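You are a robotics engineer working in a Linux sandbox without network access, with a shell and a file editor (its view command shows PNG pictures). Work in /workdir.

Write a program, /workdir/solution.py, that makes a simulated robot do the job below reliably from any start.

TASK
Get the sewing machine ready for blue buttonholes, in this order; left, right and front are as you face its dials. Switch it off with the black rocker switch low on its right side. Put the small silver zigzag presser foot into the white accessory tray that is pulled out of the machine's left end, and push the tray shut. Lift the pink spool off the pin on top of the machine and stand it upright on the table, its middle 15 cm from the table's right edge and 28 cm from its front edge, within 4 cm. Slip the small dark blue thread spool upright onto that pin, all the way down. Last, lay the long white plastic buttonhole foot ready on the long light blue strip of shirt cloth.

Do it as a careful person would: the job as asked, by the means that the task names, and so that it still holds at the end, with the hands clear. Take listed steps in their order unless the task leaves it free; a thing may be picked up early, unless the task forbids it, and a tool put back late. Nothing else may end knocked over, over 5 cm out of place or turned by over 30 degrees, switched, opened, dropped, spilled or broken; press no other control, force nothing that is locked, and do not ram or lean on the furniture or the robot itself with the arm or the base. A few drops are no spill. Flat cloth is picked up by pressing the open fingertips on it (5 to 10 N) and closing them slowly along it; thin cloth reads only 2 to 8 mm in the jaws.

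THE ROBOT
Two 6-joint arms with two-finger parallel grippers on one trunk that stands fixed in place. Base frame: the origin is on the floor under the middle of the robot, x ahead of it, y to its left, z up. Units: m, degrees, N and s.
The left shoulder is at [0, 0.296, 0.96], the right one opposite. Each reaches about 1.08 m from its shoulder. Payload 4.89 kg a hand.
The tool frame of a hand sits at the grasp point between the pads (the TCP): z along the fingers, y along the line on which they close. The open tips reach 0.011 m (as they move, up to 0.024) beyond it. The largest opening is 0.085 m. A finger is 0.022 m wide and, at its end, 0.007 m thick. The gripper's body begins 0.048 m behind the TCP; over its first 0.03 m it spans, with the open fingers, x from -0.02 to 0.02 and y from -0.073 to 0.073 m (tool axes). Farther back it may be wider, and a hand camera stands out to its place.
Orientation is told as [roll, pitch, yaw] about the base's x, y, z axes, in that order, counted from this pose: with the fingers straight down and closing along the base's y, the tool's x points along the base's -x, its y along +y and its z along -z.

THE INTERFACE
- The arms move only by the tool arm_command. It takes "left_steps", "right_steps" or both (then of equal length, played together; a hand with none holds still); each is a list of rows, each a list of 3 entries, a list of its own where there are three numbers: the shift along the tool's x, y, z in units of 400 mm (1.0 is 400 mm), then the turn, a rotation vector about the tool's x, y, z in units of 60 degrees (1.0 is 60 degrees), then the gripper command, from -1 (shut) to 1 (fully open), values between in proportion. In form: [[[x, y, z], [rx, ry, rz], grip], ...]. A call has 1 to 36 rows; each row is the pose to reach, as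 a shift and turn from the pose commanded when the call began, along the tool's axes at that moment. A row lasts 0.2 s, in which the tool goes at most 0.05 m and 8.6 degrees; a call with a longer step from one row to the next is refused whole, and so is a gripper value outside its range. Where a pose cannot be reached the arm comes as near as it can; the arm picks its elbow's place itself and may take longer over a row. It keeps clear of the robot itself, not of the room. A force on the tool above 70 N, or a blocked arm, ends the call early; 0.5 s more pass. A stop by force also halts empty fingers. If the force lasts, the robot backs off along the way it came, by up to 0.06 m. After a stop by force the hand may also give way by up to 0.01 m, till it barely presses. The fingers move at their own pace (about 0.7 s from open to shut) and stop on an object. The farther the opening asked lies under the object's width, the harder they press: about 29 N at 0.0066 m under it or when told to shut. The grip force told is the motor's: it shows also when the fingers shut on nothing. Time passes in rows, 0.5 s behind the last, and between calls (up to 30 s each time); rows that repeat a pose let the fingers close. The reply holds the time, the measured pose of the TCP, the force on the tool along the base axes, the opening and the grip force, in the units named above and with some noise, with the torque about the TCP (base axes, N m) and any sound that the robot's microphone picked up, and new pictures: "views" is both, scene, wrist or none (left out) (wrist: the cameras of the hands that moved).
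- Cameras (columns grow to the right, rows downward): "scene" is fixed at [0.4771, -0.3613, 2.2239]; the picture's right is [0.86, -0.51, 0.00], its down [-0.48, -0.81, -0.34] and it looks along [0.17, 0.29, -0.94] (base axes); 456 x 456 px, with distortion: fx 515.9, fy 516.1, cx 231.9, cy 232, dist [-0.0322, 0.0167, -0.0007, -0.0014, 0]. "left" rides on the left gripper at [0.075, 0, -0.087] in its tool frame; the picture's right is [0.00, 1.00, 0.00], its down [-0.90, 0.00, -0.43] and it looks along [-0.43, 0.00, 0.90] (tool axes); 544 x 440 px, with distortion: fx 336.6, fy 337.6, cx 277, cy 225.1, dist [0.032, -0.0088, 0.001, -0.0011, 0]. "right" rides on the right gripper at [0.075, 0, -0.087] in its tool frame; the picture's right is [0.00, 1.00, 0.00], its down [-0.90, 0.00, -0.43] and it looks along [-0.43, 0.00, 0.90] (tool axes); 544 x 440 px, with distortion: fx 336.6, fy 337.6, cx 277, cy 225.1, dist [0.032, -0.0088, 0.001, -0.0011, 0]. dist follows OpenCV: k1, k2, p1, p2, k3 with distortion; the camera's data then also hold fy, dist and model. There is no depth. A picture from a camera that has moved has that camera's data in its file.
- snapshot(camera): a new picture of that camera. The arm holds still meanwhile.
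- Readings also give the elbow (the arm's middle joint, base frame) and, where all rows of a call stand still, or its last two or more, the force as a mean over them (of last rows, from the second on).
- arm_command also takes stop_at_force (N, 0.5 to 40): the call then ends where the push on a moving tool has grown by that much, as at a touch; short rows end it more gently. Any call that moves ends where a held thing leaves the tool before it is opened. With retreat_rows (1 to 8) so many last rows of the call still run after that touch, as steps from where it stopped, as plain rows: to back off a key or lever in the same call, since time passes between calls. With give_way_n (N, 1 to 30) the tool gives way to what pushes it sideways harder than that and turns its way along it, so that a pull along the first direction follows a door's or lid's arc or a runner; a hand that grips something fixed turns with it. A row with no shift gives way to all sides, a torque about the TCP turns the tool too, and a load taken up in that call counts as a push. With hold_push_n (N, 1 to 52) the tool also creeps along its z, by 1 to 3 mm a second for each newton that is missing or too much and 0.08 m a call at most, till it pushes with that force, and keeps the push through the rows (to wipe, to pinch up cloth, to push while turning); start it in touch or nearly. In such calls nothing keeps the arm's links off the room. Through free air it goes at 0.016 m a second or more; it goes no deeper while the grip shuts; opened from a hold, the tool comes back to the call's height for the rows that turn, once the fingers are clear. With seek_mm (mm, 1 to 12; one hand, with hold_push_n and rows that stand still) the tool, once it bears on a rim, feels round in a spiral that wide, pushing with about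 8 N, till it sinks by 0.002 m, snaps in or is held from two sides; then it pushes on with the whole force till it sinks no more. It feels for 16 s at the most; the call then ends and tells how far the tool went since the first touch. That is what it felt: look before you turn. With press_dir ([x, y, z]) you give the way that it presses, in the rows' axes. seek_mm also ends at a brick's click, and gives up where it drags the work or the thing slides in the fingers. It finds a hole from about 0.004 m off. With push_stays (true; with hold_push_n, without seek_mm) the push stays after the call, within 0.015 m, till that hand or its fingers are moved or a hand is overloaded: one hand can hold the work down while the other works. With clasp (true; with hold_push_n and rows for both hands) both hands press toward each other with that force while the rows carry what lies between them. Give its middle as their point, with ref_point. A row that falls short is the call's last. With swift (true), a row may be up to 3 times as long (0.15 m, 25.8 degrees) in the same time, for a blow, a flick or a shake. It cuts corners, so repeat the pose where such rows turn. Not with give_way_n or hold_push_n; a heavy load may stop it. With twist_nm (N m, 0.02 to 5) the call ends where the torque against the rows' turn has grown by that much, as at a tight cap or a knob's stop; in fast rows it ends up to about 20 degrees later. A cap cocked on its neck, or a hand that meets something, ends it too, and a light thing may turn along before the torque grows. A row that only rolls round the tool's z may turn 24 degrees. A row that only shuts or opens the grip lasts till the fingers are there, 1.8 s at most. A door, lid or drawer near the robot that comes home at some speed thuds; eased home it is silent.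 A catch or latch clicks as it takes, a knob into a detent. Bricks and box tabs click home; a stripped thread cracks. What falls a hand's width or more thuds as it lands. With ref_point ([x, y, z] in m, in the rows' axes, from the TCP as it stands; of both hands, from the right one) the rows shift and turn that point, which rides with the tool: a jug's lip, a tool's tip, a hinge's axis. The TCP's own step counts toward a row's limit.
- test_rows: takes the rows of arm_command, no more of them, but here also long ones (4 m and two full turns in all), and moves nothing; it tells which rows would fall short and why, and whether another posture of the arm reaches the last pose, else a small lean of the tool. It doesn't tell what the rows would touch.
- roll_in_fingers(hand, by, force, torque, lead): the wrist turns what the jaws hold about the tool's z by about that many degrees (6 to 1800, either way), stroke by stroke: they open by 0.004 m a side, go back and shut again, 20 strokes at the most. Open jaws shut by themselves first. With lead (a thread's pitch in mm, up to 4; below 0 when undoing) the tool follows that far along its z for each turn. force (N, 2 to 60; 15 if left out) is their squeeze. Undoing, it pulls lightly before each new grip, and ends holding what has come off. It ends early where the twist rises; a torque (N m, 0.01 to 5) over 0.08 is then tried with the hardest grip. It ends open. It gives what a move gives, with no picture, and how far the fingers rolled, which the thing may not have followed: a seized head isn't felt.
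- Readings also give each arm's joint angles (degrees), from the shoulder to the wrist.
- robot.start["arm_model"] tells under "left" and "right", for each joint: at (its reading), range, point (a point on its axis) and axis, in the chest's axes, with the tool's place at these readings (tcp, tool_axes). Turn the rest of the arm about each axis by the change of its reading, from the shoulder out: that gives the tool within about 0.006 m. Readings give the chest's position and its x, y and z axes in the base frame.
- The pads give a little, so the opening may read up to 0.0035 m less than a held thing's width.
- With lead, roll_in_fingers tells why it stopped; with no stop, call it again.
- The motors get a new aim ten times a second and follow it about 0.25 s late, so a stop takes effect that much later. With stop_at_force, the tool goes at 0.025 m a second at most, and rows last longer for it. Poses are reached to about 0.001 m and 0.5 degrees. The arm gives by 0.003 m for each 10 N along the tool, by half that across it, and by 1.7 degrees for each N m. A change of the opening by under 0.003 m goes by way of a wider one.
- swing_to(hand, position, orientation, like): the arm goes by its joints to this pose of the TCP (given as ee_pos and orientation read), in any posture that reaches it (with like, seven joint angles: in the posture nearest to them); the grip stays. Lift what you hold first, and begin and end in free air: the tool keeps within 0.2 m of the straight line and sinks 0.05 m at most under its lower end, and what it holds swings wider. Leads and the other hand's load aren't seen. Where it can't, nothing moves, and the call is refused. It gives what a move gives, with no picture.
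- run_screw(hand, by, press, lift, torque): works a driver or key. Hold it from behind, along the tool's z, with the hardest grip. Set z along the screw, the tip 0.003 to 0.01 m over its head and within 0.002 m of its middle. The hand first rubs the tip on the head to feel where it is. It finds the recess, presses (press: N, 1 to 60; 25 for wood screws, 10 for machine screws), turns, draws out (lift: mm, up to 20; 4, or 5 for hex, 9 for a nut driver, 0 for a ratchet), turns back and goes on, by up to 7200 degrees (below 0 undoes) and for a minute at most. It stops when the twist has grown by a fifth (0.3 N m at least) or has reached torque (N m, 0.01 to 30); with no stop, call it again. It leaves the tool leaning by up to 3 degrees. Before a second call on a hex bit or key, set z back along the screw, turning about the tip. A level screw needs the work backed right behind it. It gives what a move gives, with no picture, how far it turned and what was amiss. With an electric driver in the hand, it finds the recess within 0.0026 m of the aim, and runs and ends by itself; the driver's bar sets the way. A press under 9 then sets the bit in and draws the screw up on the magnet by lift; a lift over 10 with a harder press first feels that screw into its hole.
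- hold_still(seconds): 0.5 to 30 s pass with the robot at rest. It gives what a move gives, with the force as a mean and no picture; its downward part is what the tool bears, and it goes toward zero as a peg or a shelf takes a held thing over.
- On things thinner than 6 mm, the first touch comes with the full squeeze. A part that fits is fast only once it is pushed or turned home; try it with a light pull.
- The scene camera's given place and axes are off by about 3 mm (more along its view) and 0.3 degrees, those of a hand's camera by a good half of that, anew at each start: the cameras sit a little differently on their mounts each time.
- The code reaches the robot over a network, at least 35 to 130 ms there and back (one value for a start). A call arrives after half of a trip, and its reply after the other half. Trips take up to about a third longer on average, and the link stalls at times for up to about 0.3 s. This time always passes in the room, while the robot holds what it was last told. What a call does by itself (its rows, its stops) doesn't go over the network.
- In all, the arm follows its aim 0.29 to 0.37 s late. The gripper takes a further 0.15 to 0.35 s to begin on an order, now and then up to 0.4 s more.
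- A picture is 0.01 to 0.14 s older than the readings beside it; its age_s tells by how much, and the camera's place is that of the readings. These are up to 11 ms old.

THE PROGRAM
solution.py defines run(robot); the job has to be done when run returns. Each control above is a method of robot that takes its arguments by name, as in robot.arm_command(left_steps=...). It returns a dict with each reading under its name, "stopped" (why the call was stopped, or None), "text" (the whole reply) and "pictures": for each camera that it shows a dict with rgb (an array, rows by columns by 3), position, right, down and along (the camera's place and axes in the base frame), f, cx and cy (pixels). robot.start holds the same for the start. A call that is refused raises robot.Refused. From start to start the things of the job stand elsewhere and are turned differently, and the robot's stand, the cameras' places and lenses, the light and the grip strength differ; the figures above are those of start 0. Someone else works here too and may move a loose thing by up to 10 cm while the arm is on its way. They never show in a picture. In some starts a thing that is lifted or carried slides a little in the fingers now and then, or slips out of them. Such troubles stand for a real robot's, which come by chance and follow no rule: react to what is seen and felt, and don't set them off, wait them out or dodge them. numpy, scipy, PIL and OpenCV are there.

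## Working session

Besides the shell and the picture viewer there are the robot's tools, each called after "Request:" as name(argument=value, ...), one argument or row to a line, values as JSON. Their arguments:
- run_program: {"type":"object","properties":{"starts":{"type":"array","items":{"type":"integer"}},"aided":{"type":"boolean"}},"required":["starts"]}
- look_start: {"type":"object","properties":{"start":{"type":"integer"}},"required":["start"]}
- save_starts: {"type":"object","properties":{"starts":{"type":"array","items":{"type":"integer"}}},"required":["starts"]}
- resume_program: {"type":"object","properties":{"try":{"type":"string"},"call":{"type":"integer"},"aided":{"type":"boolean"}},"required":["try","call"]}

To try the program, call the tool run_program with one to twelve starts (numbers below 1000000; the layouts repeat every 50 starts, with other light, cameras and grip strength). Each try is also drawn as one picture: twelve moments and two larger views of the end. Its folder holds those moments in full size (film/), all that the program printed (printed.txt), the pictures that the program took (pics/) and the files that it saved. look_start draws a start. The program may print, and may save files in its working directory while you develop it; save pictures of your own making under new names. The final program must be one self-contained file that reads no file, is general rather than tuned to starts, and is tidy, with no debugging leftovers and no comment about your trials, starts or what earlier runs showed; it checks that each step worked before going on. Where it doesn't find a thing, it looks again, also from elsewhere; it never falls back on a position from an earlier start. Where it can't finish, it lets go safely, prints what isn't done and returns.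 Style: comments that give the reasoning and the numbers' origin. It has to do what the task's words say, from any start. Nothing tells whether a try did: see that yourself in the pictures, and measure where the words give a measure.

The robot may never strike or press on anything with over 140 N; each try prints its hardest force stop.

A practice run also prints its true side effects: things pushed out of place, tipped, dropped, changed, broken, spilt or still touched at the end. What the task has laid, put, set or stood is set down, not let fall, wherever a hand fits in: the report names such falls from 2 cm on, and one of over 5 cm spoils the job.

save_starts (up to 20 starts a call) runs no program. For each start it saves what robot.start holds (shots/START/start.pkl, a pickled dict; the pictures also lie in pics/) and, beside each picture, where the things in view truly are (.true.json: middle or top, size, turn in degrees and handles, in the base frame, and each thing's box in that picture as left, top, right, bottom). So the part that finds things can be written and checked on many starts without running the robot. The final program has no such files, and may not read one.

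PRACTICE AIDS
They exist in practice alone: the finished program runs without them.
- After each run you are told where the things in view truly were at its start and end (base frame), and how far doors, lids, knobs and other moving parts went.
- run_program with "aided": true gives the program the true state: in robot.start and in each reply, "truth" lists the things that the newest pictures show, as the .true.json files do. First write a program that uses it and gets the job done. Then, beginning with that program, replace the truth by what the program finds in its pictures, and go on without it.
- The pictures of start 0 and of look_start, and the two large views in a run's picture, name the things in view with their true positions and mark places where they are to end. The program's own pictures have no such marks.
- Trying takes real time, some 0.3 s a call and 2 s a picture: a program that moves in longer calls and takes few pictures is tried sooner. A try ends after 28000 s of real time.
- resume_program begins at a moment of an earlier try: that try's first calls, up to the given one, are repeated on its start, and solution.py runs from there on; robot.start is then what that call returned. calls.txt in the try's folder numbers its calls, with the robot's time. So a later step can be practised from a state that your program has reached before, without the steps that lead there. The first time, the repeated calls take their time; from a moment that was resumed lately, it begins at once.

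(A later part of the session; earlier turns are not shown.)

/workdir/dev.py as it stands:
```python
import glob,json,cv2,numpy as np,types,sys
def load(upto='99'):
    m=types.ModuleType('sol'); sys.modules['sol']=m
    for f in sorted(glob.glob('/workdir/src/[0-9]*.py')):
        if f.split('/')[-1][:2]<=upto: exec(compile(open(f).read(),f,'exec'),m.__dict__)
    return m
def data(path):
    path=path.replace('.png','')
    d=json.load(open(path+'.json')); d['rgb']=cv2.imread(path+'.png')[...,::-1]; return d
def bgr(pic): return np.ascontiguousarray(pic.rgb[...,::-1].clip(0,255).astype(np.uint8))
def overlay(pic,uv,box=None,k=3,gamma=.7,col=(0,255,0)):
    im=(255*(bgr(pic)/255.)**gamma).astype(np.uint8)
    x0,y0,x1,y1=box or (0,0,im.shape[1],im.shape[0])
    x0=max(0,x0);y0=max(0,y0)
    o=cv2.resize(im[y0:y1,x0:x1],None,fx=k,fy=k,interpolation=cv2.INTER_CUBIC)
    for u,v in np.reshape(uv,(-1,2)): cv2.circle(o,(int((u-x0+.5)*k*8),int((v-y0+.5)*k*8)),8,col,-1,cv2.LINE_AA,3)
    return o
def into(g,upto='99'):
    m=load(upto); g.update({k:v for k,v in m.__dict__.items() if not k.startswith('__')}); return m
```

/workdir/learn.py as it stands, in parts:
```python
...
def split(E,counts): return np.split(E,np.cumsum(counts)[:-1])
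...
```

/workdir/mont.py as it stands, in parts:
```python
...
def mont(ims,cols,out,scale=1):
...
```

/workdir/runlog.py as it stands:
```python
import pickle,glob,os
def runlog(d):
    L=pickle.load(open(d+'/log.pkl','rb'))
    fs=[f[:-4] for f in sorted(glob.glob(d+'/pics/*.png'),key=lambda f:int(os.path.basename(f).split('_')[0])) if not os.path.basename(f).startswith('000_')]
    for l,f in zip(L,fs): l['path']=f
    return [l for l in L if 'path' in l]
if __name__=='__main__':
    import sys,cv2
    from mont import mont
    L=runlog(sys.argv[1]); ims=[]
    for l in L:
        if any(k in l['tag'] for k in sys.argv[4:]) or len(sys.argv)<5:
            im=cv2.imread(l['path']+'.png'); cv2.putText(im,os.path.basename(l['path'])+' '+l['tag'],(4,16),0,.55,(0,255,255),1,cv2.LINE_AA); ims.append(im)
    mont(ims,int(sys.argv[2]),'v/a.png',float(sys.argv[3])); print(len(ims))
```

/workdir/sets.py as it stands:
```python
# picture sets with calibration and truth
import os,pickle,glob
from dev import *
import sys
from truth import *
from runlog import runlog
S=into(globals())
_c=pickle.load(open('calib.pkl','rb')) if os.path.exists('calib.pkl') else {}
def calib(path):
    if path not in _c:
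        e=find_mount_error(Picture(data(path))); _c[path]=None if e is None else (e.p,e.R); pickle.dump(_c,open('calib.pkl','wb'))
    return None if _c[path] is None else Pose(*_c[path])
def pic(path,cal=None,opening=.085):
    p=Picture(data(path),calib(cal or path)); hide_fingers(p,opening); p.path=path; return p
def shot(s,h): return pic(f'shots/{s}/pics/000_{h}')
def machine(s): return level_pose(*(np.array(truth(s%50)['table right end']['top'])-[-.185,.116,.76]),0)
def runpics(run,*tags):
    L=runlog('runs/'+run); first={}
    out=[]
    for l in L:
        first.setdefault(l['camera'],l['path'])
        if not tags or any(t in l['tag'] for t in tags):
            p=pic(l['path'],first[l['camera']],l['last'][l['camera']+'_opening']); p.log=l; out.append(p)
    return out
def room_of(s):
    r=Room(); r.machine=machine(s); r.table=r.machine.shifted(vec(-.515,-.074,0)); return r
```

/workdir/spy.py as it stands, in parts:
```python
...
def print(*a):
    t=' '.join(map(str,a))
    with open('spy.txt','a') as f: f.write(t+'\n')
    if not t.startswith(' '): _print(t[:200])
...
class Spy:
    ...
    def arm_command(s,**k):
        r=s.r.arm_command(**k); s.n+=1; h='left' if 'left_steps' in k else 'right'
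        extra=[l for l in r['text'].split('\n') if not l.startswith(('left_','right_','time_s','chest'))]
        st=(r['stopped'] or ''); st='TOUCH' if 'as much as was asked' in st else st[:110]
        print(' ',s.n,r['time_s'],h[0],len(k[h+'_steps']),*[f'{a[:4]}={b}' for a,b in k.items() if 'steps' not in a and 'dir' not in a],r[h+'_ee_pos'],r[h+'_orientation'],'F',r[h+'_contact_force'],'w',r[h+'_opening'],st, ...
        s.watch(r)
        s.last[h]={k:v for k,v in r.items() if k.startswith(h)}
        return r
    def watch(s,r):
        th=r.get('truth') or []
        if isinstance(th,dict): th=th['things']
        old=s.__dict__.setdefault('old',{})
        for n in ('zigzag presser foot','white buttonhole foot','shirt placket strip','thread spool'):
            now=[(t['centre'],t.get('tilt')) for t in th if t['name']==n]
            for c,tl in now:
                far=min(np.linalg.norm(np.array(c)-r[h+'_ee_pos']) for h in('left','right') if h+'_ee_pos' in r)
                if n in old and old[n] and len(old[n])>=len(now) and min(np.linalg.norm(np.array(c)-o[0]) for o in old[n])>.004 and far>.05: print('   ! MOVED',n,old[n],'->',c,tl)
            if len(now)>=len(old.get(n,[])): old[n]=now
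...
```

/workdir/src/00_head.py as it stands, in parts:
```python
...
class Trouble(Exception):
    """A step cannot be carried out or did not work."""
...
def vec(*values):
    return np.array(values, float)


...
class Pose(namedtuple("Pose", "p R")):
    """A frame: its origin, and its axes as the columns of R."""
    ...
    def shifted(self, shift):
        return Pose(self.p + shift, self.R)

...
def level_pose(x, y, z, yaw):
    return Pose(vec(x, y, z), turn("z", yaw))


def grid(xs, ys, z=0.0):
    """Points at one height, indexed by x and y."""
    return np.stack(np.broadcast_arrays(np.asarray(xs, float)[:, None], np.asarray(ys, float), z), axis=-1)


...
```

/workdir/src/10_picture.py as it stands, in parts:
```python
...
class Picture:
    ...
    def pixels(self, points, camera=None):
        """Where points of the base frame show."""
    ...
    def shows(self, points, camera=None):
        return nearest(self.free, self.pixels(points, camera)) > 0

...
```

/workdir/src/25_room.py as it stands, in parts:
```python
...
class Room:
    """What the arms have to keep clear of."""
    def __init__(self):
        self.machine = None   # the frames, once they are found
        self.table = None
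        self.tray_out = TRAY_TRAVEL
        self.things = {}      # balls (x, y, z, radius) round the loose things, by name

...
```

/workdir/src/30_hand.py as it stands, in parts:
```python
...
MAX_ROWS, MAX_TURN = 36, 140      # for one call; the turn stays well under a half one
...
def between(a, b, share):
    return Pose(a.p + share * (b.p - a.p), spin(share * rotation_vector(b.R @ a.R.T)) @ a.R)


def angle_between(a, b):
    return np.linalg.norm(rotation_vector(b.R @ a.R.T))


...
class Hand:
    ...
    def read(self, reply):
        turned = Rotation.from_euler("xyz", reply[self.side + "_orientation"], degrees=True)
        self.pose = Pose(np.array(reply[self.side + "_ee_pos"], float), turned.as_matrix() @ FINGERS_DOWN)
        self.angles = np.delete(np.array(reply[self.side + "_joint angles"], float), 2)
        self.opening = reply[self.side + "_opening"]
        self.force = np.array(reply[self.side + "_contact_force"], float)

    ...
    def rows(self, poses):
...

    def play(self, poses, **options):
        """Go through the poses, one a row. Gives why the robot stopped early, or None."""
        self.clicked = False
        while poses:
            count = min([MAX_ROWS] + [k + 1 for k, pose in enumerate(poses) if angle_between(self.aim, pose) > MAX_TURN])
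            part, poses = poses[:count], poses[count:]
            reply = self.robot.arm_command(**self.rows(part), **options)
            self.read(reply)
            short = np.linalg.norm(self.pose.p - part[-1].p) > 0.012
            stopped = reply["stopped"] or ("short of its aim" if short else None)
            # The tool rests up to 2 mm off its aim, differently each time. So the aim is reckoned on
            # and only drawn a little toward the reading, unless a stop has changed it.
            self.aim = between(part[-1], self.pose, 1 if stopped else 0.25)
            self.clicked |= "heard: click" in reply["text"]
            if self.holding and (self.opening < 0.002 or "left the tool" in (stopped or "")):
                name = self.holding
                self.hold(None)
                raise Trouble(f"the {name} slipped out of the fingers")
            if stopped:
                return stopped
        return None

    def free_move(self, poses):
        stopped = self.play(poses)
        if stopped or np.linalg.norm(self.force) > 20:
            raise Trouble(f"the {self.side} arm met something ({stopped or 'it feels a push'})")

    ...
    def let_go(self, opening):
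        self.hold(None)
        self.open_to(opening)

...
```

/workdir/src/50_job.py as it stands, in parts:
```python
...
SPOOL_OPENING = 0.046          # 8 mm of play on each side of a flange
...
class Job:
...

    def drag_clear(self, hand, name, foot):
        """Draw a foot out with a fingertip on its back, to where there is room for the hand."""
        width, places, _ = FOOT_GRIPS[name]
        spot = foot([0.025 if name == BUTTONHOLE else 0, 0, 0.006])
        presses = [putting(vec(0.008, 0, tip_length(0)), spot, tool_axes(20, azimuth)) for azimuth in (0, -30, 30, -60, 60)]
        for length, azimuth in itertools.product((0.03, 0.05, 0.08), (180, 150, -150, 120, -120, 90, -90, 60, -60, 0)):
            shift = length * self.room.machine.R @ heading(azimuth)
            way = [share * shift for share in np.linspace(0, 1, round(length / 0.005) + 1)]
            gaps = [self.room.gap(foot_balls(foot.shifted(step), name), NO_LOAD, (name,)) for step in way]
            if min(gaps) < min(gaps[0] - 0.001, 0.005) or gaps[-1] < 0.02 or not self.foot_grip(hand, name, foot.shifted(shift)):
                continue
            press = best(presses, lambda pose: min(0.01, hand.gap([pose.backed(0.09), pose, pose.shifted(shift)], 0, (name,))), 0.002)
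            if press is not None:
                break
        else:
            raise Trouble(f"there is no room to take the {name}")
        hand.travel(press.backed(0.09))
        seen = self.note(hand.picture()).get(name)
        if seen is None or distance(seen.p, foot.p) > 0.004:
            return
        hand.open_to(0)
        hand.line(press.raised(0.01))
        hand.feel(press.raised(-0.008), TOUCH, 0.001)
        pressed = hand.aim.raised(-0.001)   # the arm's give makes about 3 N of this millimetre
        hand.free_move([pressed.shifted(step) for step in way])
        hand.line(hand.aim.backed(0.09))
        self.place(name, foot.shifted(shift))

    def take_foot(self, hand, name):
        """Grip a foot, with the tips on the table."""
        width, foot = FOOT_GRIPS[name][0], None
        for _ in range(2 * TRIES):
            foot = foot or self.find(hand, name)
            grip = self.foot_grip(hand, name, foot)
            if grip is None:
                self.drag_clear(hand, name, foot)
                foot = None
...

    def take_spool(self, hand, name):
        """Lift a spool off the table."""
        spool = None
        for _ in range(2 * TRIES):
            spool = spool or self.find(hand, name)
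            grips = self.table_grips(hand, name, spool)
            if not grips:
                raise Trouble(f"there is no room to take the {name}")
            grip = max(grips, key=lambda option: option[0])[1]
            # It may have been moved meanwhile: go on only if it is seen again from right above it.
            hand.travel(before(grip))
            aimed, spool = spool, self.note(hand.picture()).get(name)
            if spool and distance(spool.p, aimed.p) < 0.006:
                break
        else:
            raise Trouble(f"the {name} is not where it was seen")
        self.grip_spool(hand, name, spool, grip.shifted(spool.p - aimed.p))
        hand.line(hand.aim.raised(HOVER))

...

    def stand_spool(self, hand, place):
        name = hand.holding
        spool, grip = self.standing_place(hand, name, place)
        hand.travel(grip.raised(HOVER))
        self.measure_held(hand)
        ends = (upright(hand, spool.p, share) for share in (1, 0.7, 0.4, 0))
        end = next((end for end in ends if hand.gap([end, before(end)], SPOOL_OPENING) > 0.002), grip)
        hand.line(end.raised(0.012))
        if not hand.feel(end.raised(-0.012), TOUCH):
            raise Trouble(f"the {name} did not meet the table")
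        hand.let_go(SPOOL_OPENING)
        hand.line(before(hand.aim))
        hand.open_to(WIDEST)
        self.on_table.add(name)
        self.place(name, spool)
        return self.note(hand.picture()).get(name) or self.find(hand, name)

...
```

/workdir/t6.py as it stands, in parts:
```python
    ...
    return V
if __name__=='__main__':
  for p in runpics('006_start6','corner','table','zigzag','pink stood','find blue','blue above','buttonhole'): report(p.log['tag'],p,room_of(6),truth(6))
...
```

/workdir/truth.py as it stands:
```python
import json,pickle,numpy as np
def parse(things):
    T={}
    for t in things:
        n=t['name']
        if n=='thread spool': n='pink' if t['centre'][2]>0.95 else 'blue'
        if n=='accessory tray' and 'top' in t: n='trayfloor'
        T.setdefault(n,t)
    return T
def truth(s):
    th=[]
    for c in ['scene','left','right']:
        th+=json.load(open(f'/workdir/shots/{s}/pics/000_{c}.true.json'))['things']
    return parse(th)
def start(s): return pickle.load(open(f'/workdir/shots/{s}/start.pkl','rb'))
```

```bash
cd /workdir && python3 - <<'E'
p='src/30_hand.py'; s=open(p).read()
a=s.index("    def play("); b=s.index("    def free_move(")
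print(s[a:b])
s=s[:a]+'''    def play(self, poses, **options):
        """Go through the poses, one a row. Gives why the robot stopped early, or None."""
        self.clicked = False
        while poses:
            count = min([MAX_ROWS] + [k + 1 for k, pose in enumerate(poses) if angle_between(self.aim, pose) > MAX_TURN])
            part, poses = poses[:count], poses[count:]
            reply = self.robot.arm_command(**self.rows(part), **options)
            self.read(reply)
            short = np.linalg.norm(self.pose.p - part[-1].p) > 0.012
            stopped = reply["stopped"] or ("short of its aim" if short else None)
            # The tool rests up to 2 mm off its aim, differently each time. So the aim is reckoned on
            # and only drawn a little toward the reading, unless a stop has changed it.
            self.aim = between(part[-1], self.pose, 1 if stopped else 0.25)
            self.clicked |= "heard: click" in reply["text"]
            lost = "left the tool" in (stopped or "")
            if self.holding and (lost or self.opening < 0.002):
                name = self.holding
                self.let_go(SPOOL_OPENING)
                raise Trouble(f"the {name} slipped out of the fingers")
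            if lost:   # the late news of a slip that the opening has shown already
                raise Trouble("something has left the fingers")
            if stopped:
                return stopped
        return None

'''+s[b:]
open('/tmp/play_new.txt','w').write(s)
E
cat > zz.py <<'E'
# zigzag dataset: all table pictures with truth
from sets import *
def zz_set(pattern='016_*',tags=('find','take_foot','survey','drag_clear','take_spool','stand_spool')):
    for d in sorted(glob.glob('runs/'+pattern),key=lambda d:int(d.split('start')[1])):
        run=d[5:]
        for p in runpics(run):
            l=p.log
            if l['tag'].split('/')[-1] not in tags or not l['machine']: continue
            r=Room(); r.machine=Pose(*l['machine']); r.table=Pose(*l['table']) if l['table'] else r.machine.shifted(vec(-.515,-.074,0)); r.tray_out=l['tray_out']
            t=[t for t in l['truth'] or [] if t['name']=='zigzag presser foot' and t['centre'][2]<.775]
            p.run=run; p.room=r; p.zig=t[0] if t else None
            yield p
if __name__=='__main__':
    from mont import mont
    ims=[]
    for p in zz_set():
        if p.zig and p.shows(np.array(p.zig['centre'])) and 'zigzag' in p.log['tag']:
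            f=level_pose(*p.zig['centre'][:2],.763,p.zig['yaw']-90)
            g=f(grid(np.arange(-.024,.024,.00025),np.arange(-.03,.03,.00025)))
            im=cv2.remap(bgr(p),np.float32(p.pixels(g)),None,cv2.INTER_CUBIC); im=(255*(im/255.)**.7).astype(np.uint8)
            cv2.putText(im,f"{p.run[9:]} {p.log['tag'].split('/')[-1][:4]} {np.linalg.norm(p.camera.p-f.p):.2f}",(2,12),0,.45,(0,255,255),1,cv2.LINE_AA); ims.append(im)
    print(len(ims),p.zig); mont(ims,7,'v/a.png',1)
E
python3 zz.py
```

```text
    def play(self, poses, **options):
        """Go through the poses, one a row. Gives why the robot stopped early, or None."""
        self.clicked = False
        while poses:
            count = min([MAX_ROWS] + [k + 1 for k, pose in enumerate(poses) if angle_between(self.aim, pose) > MAX_TURN])
            part, poses = poses[:count], poses[count:]
            reply = self.robot.arm_command(**self.rows(part), **options)
            self.read(reply)
            short = np.linalg.norm(self.pose.p - part[-1].p) > 0.012
            stopped = reply["stopped"] or ("short of its aim" if short else None)
            # The tool rests up to 2 mm off its aim, differently each time. So the aim is reckoned on
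            # and only drawn a little toward the reading, unless a stop has changed it.
            self.aim = between(part[-1], self.pose, 1 if stopped else 0.25)
            self.clicked |= "heard: click" in reply["text"]
            if self.holding and (self.opening < 0.002 or "left the tool" in (stopped or "")):
                name = self.holding
                self.hold(None)
                raise Trouble(f"the {name} slipped out of the fingers")
            if stopped:
                return stopped
        return None


34 None
```

View /workdir/v/a.png

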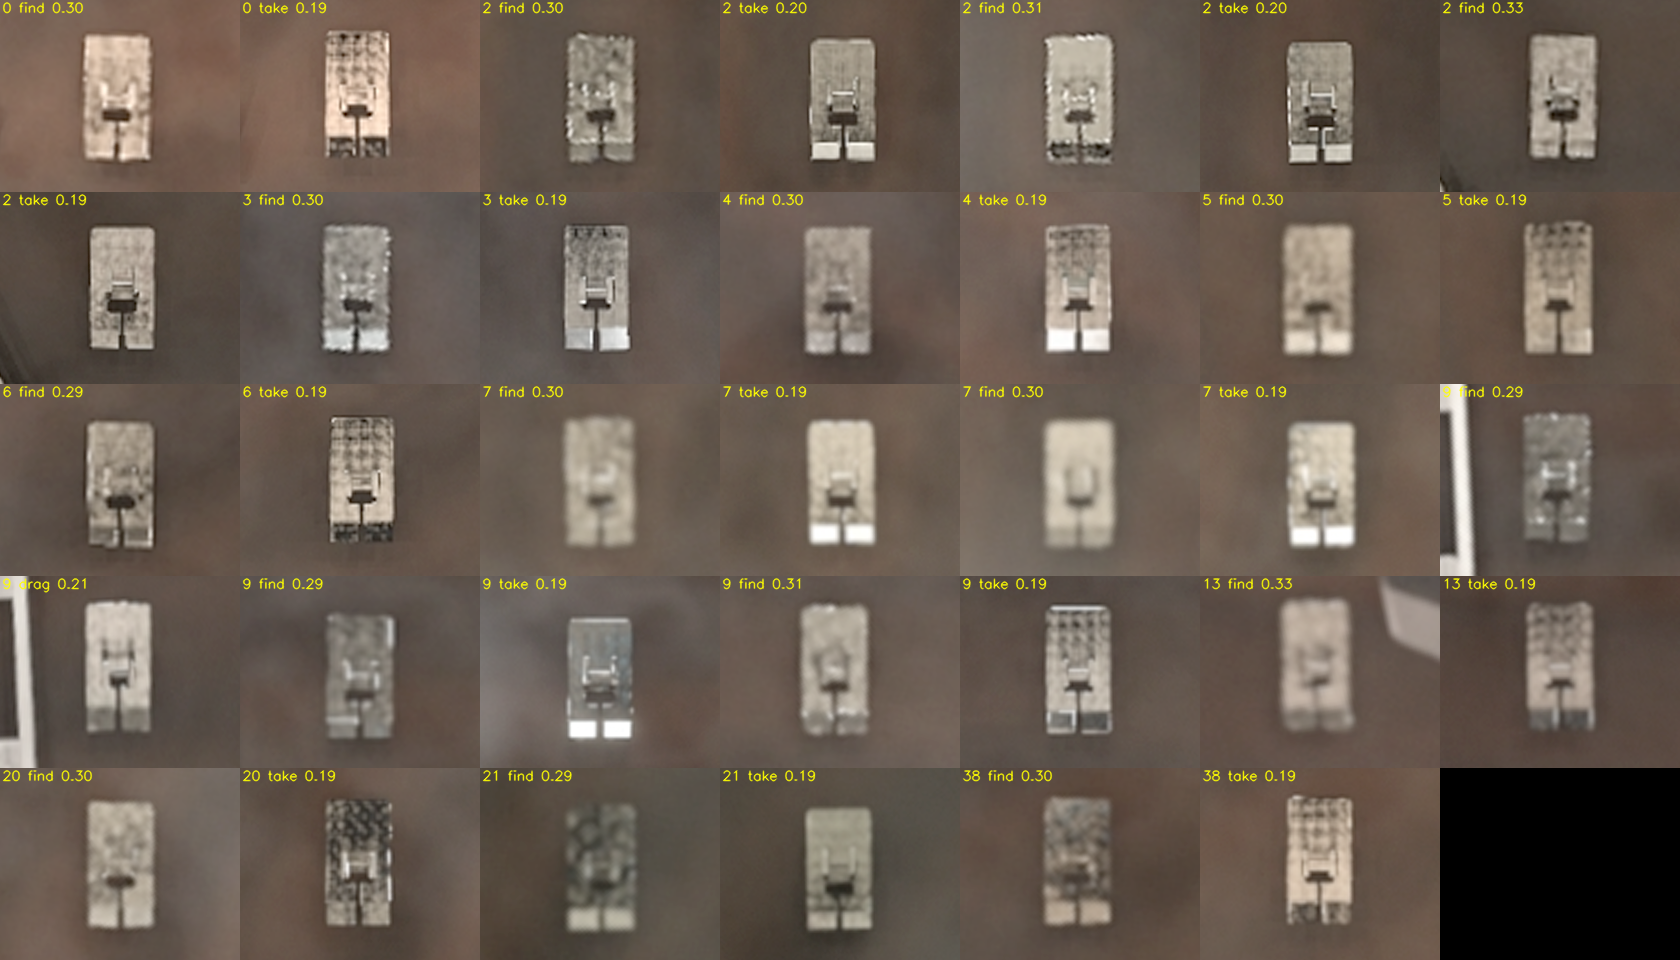

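```bash
cd /workdir; ls; wc -l src/*; cat src/00_head.py src/10_picture.py src/20_arm.py
```

```text
aided.py
calib.pkl
calib_test.py
dev.py
e1.py
e2.py
e3.py
e4.py
e5.py
e6.py
ev.sh
geo.py
kin.py
learn.py
mk.sh
mont.py
pics
reach.py
runlog.py
runs
sets.py
setup.py
short.sh
shots
solution.py
spy.py
src
start0
t1.py
t10.py
t11.py
t12.py
t2.py
t3.py
t4.py
t5.py
t6.py
t7.py
t8.py
t9.py
tab.py
truth.py
v
zz.py
  114 src/00_head.py
  154 src/10_picture.py
  120 src/20_arm.py
   81 src/25_room.py
  291 src/30_hand.py
  133 src/40_machine.py
   56 src/42_parts.py
   84 src/44_spools.py
  128 src/45_things.py
  579 src/50_job.py
 1740 total
"""Get the sewing machine ready for blue buttonholes.

Lengths are in metres and angles in degrees. Sizes of the machine and of its parts were measured
on them; where anything stands is found anew in the pictures.
"""
import itertools
import math
from collections import namedtuple

import cv2
import numpy as np
from scipy.ndimage import gaussian_filter1d, map_coordinates
from scipy.optimize import least_squares
from scipy.spatial.transform import Rotation


class Trouble(Exception):
    """A step cannot be carried out or did not work."""


class Unreachable(Trouble):
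    """No free way leads there; nothing has moved."""


# ---------------------------------------------------------------------------------------------
# Geometry
# ---------------------------------------------------------------------------------------------

UP = np.array([0.0, 0.0, 1.0])
FINGERS_DOWN = np.diag([-1.0, 1.0, -1.0])   # the tool's axes at orientation [0, 0, 0]


def vec(*values):
    return np.array(values, float)


def unit(v):
    return v / np.linalg.norm(v, axis=-1, keepdims=True)


def heading(azimuth):
    """The level unit vector at this angle from the base's x."""
    return vec(math.cos(math.radians(azimuth)), math.sin(math.radians(azimuth)), 0)


def azimuth_of(v):
    return math.degrees(math.atan2(v[1], v[0]))


def turn(axis, angle):
    """The rotation matrix about the axis 'x', 'y' or 'z'."""
    c, s = math.cos(math.radians(angle)), math.sin(math.radians(angle))
    return np.array({"x": [[1, 0, 0], [0, c, -s], [0, s, c]],
                     "y": [[c, 0, s], [0, 1, 0], [-s, 0, c]],
                     "z": [[c, -s, 0], [s, c, 0], [0, 0, 1]]}[axis], float)


def spin(rotation_vector):
    return Rotation.from_rotvec(rotation_vector, degrees=True).as_matrix()


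def rotation_vector(matrix):
    return Rotation.from_matrix(matrix).as_rotvec(degrees=True)


def tool_axes(tilt, azimuth, roll=0):
    """Fingers lifted by `tilt` from straight down toward `azimuth`. They close along a level
    line, with the camera below them at roll 0 and above them at roll 180."""
    return turn("z", azimuth) @ turn("y", -tilt) @ FINGERS_DOWN @ turn("z", roll)


class Pose(namedtuple("Pose", "p R")):
    """A frame: its origin, and its axes as the columns of R."""

    def __call__(self, local):
        return np.asarray(local, float) @ self.R.T + self.p

    def local(self, points):
        return (np.asarray(points, float) - self.p) @ self.R

    def shifted(self, shift):
        return Pose(self.p + shift, self.R)

    def raised(self, height):
        return self.shifted(height * UP)

    def backed(self, distance):
        return self.shifted(-distance * self.R[:, 2])

    def __matmul__(self, inner):
        return Pose(self(inner.p), self.R @ inner.R)

    def inverse(self):
        return Pose(-self.p @ self.R, self.R.T)

    @property
    def yaw(self):
        return azimuth_of(self.R[:, 0])


def level_pose(x, y, z, yaw):
    return Pose(vec(x, y, z), turn("z", yaw))


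def grid(xs, ys, z=0.0):
    """Points at one height, indexed by x and y."""
    return np.stack(np.broadcast_arrays(np.asarray(xs, float)[:, None], np.asarray(ys, float), z), axis=-1)


def putting(tool_point, place, axes):
    """The tool pose with these axes that brings a point riding with the tool to `place`."""
    return Pose(place - axes @ tool_point, axes)


# ---------------------------------------------------------------------------------------------
# Pictures, and fitting the outline of a known thing to them
# ---------------------------------------------------------------------------------------------

class Picture:
    """A picture with its camera's pose (x right, y down, z along the view)."""

    def __init__(self, data, mount_error=None):
        self.rgb = np.asarray(data["rgb"], np.float32)
        axes = np.column_stack([data["right"], data["down"], data["along"]])
        self.camera = Pose(np.array(data["position"], float), Rotation.from_matrix(axes).as_matrix())
        self.mount_error = mount_error or Pose(np.zeros(3), np.eye(3))
        self.camera = self.camera @ self.mount_error
        self.focal = vec(data["f"], data.get("fy", data["f"]))
        self.centre = vec(data["cx"], data["cy"])
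        self.distortion = np.array(data.get("dist", np.zeros(5)), float)
        self.size = vec(*self.rgb.shape[1::-1])
        self.grey = self.rgb.mean(axis=2)
        self.shade = np.sqrt(self.grey)   # the grain is about even in this, and dark edges count more
        self.free = np.ones(self.grey.shape, np.uint8)   # 0 where the own hand is in the way

    def pixels(self, points, camera=None):
        """Where points of the base frame show."""
        seen = (camera or self.camera).local(points)
        depth = np.maximum(seen[..., 2], 1e-3)
        # The distortion's polynomial folds back far outside the picture, hence the clipping.
        x, y = np.clip(seen[..., 0] / depth, -1.5, 1.5), np.clip(seen[..., 1] / depth, -1.5, 1.5)
        k1, k2, p1, p2, k3 = self.distortion
        r2 = x * x + y * y
        radial = 1 + r2 * (k1 + r2 * (k2 + r2 * k3))
        bent = np.stack([x * radial + 2 * p1 * x * y + p2 * (r2 + 2 * x * x),
                         y * radial + 2 * p2 * x * y + p1 * (r2 + 2 * y * y)], axis=-1)
        return bent * self.focal + self.centre

    def rays(self, pixels):
        pixels = np.asarray(pixels, float)
        flat = cv2.undistortPoints(((pixels - self.centre) / self.focal).reshape(-1, 1, 2),
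                                   np.eye(3), self.distortion).reshape(pixels.shape)
        return np.concatenate([flat, np.ones_like(flat[..., :1])], axis=-1) @ self.camera.R.T

    def on_plane(self, pixels, point, normal=UP):
        """Where the pixels' rays meet the plane through `point`."""
        rays = self.rays(pixels)
        return self.camera.p + rays * ((point - self.camera.p) @ normal / (rays @ normal))[..., None]

    def hide(self, points, camera=None):
        """Mark the hull of these points as not showing what lies behind them."""
        cv2.fillConvexPoly(self.free, cv2.convexHull(np.int32(self.pixels(points, camera)).reshape(-1, 2)), 0)

    def shows(self, points, camera=None):
        return nearest(self.free, self.pixels(points, camera)) > 0

    def ratio(self, a, b):
        """The logarithm of the ratio of two colour channels (0 red, 1 green, 2 blue). It does not
        change with the brightness, and a colour cast only shifts it."""
        smooth = cv2.GaussianBlur(self.rgb, (0, 0), 0.8) + 6   # the 6 quiets the grain in black
        return np.log(smooth[..., a] / smooth[..., b])

    def purple(self):
        """The panel reads about 0.5 in red and 0.1 in blue over green; wood is as red but lacks the
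        blue, and the machine's white stays under 0.2 in both."""
        red, blue = self.ratio(0, 1), self.ratio(2, 1)
        return (red + blue > 0.3) & (red > 0.15) & (blue > -0.12)


def nearest(channel, pixels):
    """The channel's values at these pixels; 0 outside the picture."""
    column, row = np.rint(pixels[..., 0]).astype(int), np.rint(pixels[..., 1]).astype(int)
    inside = (column >= 0) & (column < channel.shape[1]) & (row >= 0) & (row < channel.shape[0])
    return channel[row * inside, column * inside] * inside


def sample(channel, pixels):
    return map_coordinates(channel, [pixels[..., 1], pixels[..., 0]], order=1, mode="nearest")


def disc(radius):
    return cv2.getStructuringElement(cv2.MORPH_ELLIPSE, (2 * radius + 1,) * 2)


def edge(a, b, bright, count):
    """Samples of the straight edge from a to b. Each is three points: one on the edge, one just
    farther along it and one just beside it, in the direction `bright`."""
    a, b = np.array(a, float), np.array(b, float)
    at = a + np.linspace(0, 1, count)[:, None] * (b - a)
    return np.stack([at, at + 1e-4 * unit(b - a), at + 1e-4 * unit(np.array(bright, float))], axis=1)


def rim(radius, z, angles, bright_inside=True):
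    """Samples of a level circle round the z axis, in the form that `edge` gives."""
    angles = np.radians(angles)
    out = np.stack([np.cos(angles), np.sin(angles), np.zeros_like(angles)], axis=1)
    at = radius * out + z * UP
    return np.stack([at, at + 1e-4 * np.cross(UP, out), at + (-1e-4 if bright_inside else 1e-4) * out], axis=1)


def directions(samples):
    """The places of projected edge samples, and unit vectors along them and to their bright side."""
    at = samples[:, 0]
    along = unit(samples[:, 1] - at + 1e-12)
    normal = along[:, ::-1] * [1, -1]
    return at, along, normal * np.sign(np.sum(normal * (samples[:, 2] - at), axis=1))[:, None]


def step_across(channel, samples, width):
    """How much brighter it is `width` pixels to the bright side of each sample than to the other."""
    at, _, normal = directions(samples)
    return sample(channel, at + width * normal) - sample(channel, at - width * normal)


def find_edges(channel, samples, reach, contrast):
    """Search `reach` pixels to both sides of each projected sample for the steepest rise toward
    its bright side. Gives the places, the normals and which samples showed a rise of `contrast`."""
    at, along, normal = directions(samples)
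    offsets = np.arange(-reach - 2, reach + 2.1, 0.5)
    line = at[:, None] + offsets[:, None] * normal[:, None]
    profile = np.mean([sample(channel, line + k * along[:, None]) for k in (-1, 0, 1)], axis=0)
    # With this smoothing a sharp step of height h gives a slope of about h / 4 a sample.
    rise = 4 * gaussian_filter1d(profile, 1.3, axis=1, order=1)[:, 3:-3]
    rows, peak = np.arange(len(at)), np.argmax(rise[:, 1:-1], axis=1) + 1
    before, top, after = rise[rows, peak - 1], rise[rows, peak], rise[rows, peak + 1]
    shift = 0.5 * (before - after) / np.minimum(before - 2 * top + after, -1e-9)
    place = at + (offsets[peak + 3] + 0.5 * np.clip(shift, -1, 1))[:, None] * normal
    inside = np.all((place >= 2) & (place <= vec(*channel.shape[::-1]) - 3), axis=1)
    return place, normal, inside & (top >= np.maximum(before, after)) & (top > contrast)


Fit = namedtuple("Fit", "values support")


def fit_outline(views, start, spread, reaches, tolerance=1.0):
    """Move an outline till it lies on the pictures' edges.

    views:   (channel, contrast, function from the parameters to projected edge samples)
    spread:  how far each parameter is expected to be off; it holds those that the edges don't fix
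    reaches: search widths in pixels, coarse to fine
    Gives the parameters and the share of the samples that end within `tolerance` of an edge."""
    start, spread = np.array(start, float), np.array(spread, float)
    steps = np.zeros(len(start))
    for reach in reaches:
        found = [find_edges(channel, outline(start + steps * spread), reach, contrast)
                 for channel, contrast, outline in views]

        def misses(trial):
            return np.concatenate([np.sum((outline(start + trial * spread)[:, 0] - place) * normal, axis=1)[seen]
                                   for (_, _, outline), (place, normal, seen) in zip(views, found)])

        # Cauchy's loss lets edges of other things, which some samples catch, count for little.
        steps = least_squares(lambda trial: np.r_[misses(trial), 0.3 * trial], steps,
                              loss="cauchy", f_scale=max(0.4, reach / 5), max_nfev=30).x
    total = sum(len(seen) for _, _, seen in found)
    return Fit(start + steps * spread, np.sum(np.abs(misses(steps)) < tolerance) / total)


# ---------------------------------------------------------------------------------------------
# The arms: reach, and clearance from the room
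# ---------------------------------------------------------------------------------------------

WIDEST = 0.085
FINGER_HALF_WIDTH = 0.011
FINGER_THICKNESS = 0.0075
MIRROR = np.diag([1.0, -1.0, 1.0])


def tip_length(opening):
    """How far the fingertips reach beyond the TCP. They swing on links of 57.5 mm, which gives
    the 11 mm (open) and 24 mm (shut) of the robot's data."""
    return math.sqrt(0.0575 ** 2 - (opening / 2 - 0.0057) ** 2) - 0.033


def gripper_balls(opening):
    """Balls (x, y, z, radius; tool frame) that cover the hand: first the pads, then the rest."""
    tip, half = tip_length(opening), opening / 2
    pads = [(x, side * (half + 0.004), tip - back, 0.004)
            for side in (-1, 1) for x in (-0.007, 0.007) for back in (0.004, 0.016, 0.03)]
    rest = [(0, 0, -0.11, 0.04), (-0.04, 0, -0.115, 0.022), (0.08, 0, -0.095, 0.026), (0.055, 0, -0.12, 0.015)]
    for side in (-1, 1):
        rest += [(0, side * 0.058, -0.072, 0.016), (0, side * 0.018, -0.085, 0.028)]
        for x in (-1, 1):
            rest += [(x * 0.013, side * (half + 0.0075), tip - 0.0445, 0.0065),
                     (x * 0.013, side * (half / 2 + 0.01), tip / 2 - 0.06, 0.0065),
                     (x * 0.008, side * (half + 0.0255), tip - 0.051, 0.0065)]
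    return np.array(pads), np.array(rest)


class Arm:
    """Closed-form kinematics of one arm, with the elbow up and the wrist as at the start.

    The lengths come from robot.start["arm_model"]. The left arm is the right one's mirror image."""

    def __init__(self, start, side):
        model = start["arm_model"][side]
        joints = [0, 1, 3, 4, 5, 6]   # the third of the seven readings is not a joint
        self.mirror = MIRROR if side == "left" else np.eye(3)
        points = (np.array(model["point"])[joints] + start["chest position"]) @ self.mirror
        tcp = (np.array(model["tcp"]) + start["chest position"]) @ self.mirror
        across = heading(model["at"][0] + 90)
        self.shoulder = points[0]
        self.limits = np.array(model["range"], float)[joints]
        self.limits[4, 1] = 125   # bent farther, the wrist swings the open fingers close under the forearm

        def in_plane(v):
            return np.linalg.norm(v - (v @ across) * across)

        self.upper, self.fore = in_plane(points[2] - points[1]), in_plane(points[3] - points[2])
        self.offset = (points[4] - points[0]) @ across
        tool_z = np.array(model["tool_axes"][2]) @ self.mirror
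        self.hand = (tcp - points[4]) @ tool_z
        self.link = np.linalg.norm(tcp - self.hand * tool_z - points[4])

    def joints(self, pose, spare=0.006):
        """The joint angles for a pose, or None. `spare` of the stretch is kept, as the model is
        good to 6 mm only."""
        axes = self.mirror @ pose.R @ self.mirror
        tool_x, tool_z = axes[:, 0], axes[:, 2]
        wrist = pose.p @ self.mirror - self.hand * tool_z - self.shoulder
        far = math.hypot(wrist[0], wrist[1])
        if far < self.offset + 0.1:
            return None
        pan = azimuth_of(wrist) - math.degrees(math.asin(self.offset / far))
        out, across = heading(pan), heading(pan + 90)
        z_out, z_across, z_up = tool_z @ out, tool_z @ across, tool_z[2]
        level = math.hypot(z_out, z_up)
        if level < 0.26:   # within 15 degrees of the wrist's dead point
            return None
        link_out, link_up = -z_up / level, z_out / level
        a, b = wrist @ out - self.link * link_out, wrist[2] - self.link * link_up
        stretch = math.hypot(a, b)
        if not 0.2 < stretch < self.upper + self.fore - spare:
            return None
        elbow = math.acos((stretch ** 2 - self.upper ** 2 - self.fore ** 2) / (2 * self.upper * self.fore))
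        lift = math.atan2(a, b) - math.atan2(self.fore * math.sin(elbow), self.upper + self.fore * math.cos(elbow))
        back = -(link_out * out + link_up * UP)
        roll = math.atan2(-(back @ axes[:, 1]), back @ tool_x)
        angles = np.degrees([math.radians(pan), lift, elbow, lift + elbow + math.atan2(link_up, link_out),
                             math.acos(z_across), roll])
        within = (angles > self.limits[:, 0] + 2) & (angles < self.limits[:, 1] - 2)
        return angles if within.all() else None

    def chain(self, angles):
        """The tool's pose and balls (x, y, z, radius) along the links, for these joint angles."""
        pan, lift, elbow, pitch, bend, roll = angles
        out, across = heading(pan), heading(pan + 90)

        def leaning(angle):
            return math.sin(math.radians(angle)) * out + math.cos(math.radians(angle)) * UP

        at_elbow = self.shoulder + self.upper * leaning(lift)
        at_pitch = at_elbow + self.fore * leaning(lift + elbow)
        link = leaning(lift + elbow - pitch + 90)
        at_bend = at_pitch + self.offset * across
        at_roll = at_bend + self.link * link
        tool_z = math.cos(math.radians(bend)) * across + math.sin(math.radians(bend)) * leaning(lift + elbow - pitch + 180)
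        tool_x = -math.cos(math.radians(roll)) * link - math.sin(math.radians(roll)) * np.cross(tool_z, link)
        axes = np.column_stack([tool_x, np.cross(tool_z, tool_x), tool_z])
        inner = self.offset * across
        tubes = [(self.shoulder + inner, at_elbow + inner, 0.065, 5), (at_elbow, at_pitch, 0.05, 6),
                 (at_pitch - 0.02 * across, at_bend, 0.045, 4), (at_bend - 0.02 * link, at_roll, 0.045, 4),
                 (at_roll - 0.02 * tool_z, at_roll + 0.1 * tool_z, 0.042, 4)]
        balls = np.vstack([np.c_[np.linspace(a, b, n) @ self.mirror, np.full(n, r)] for a, b, r, n in tubes])
        return Pose((at_roll + self.hand * tool_z) @ self.mirror, self.mirror @ axes @ self.mirror), balls


def box_gaps(balls, boxes, frame):
    """The gap of each ball to each box (rows of x, y and z limits in `frame`)."""
    centres = frame.local(balls[:, :3])[:, None]
    outside = np.maximum(boxes[:, 0::2] - centres, centres - boxes[:, 1::2])
    return np.linalg.norm(np.maximum(outside, 0), axis=2) + np.minimum(outside.max(axis=2), 0) - balls[:, 3:]


def ball_gaps(balls, others):
    return np.linalg.norm(balls[:, None, :3] - others[:, :3], axis=2) - balls[:, 3:] - others[:, 3]
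```

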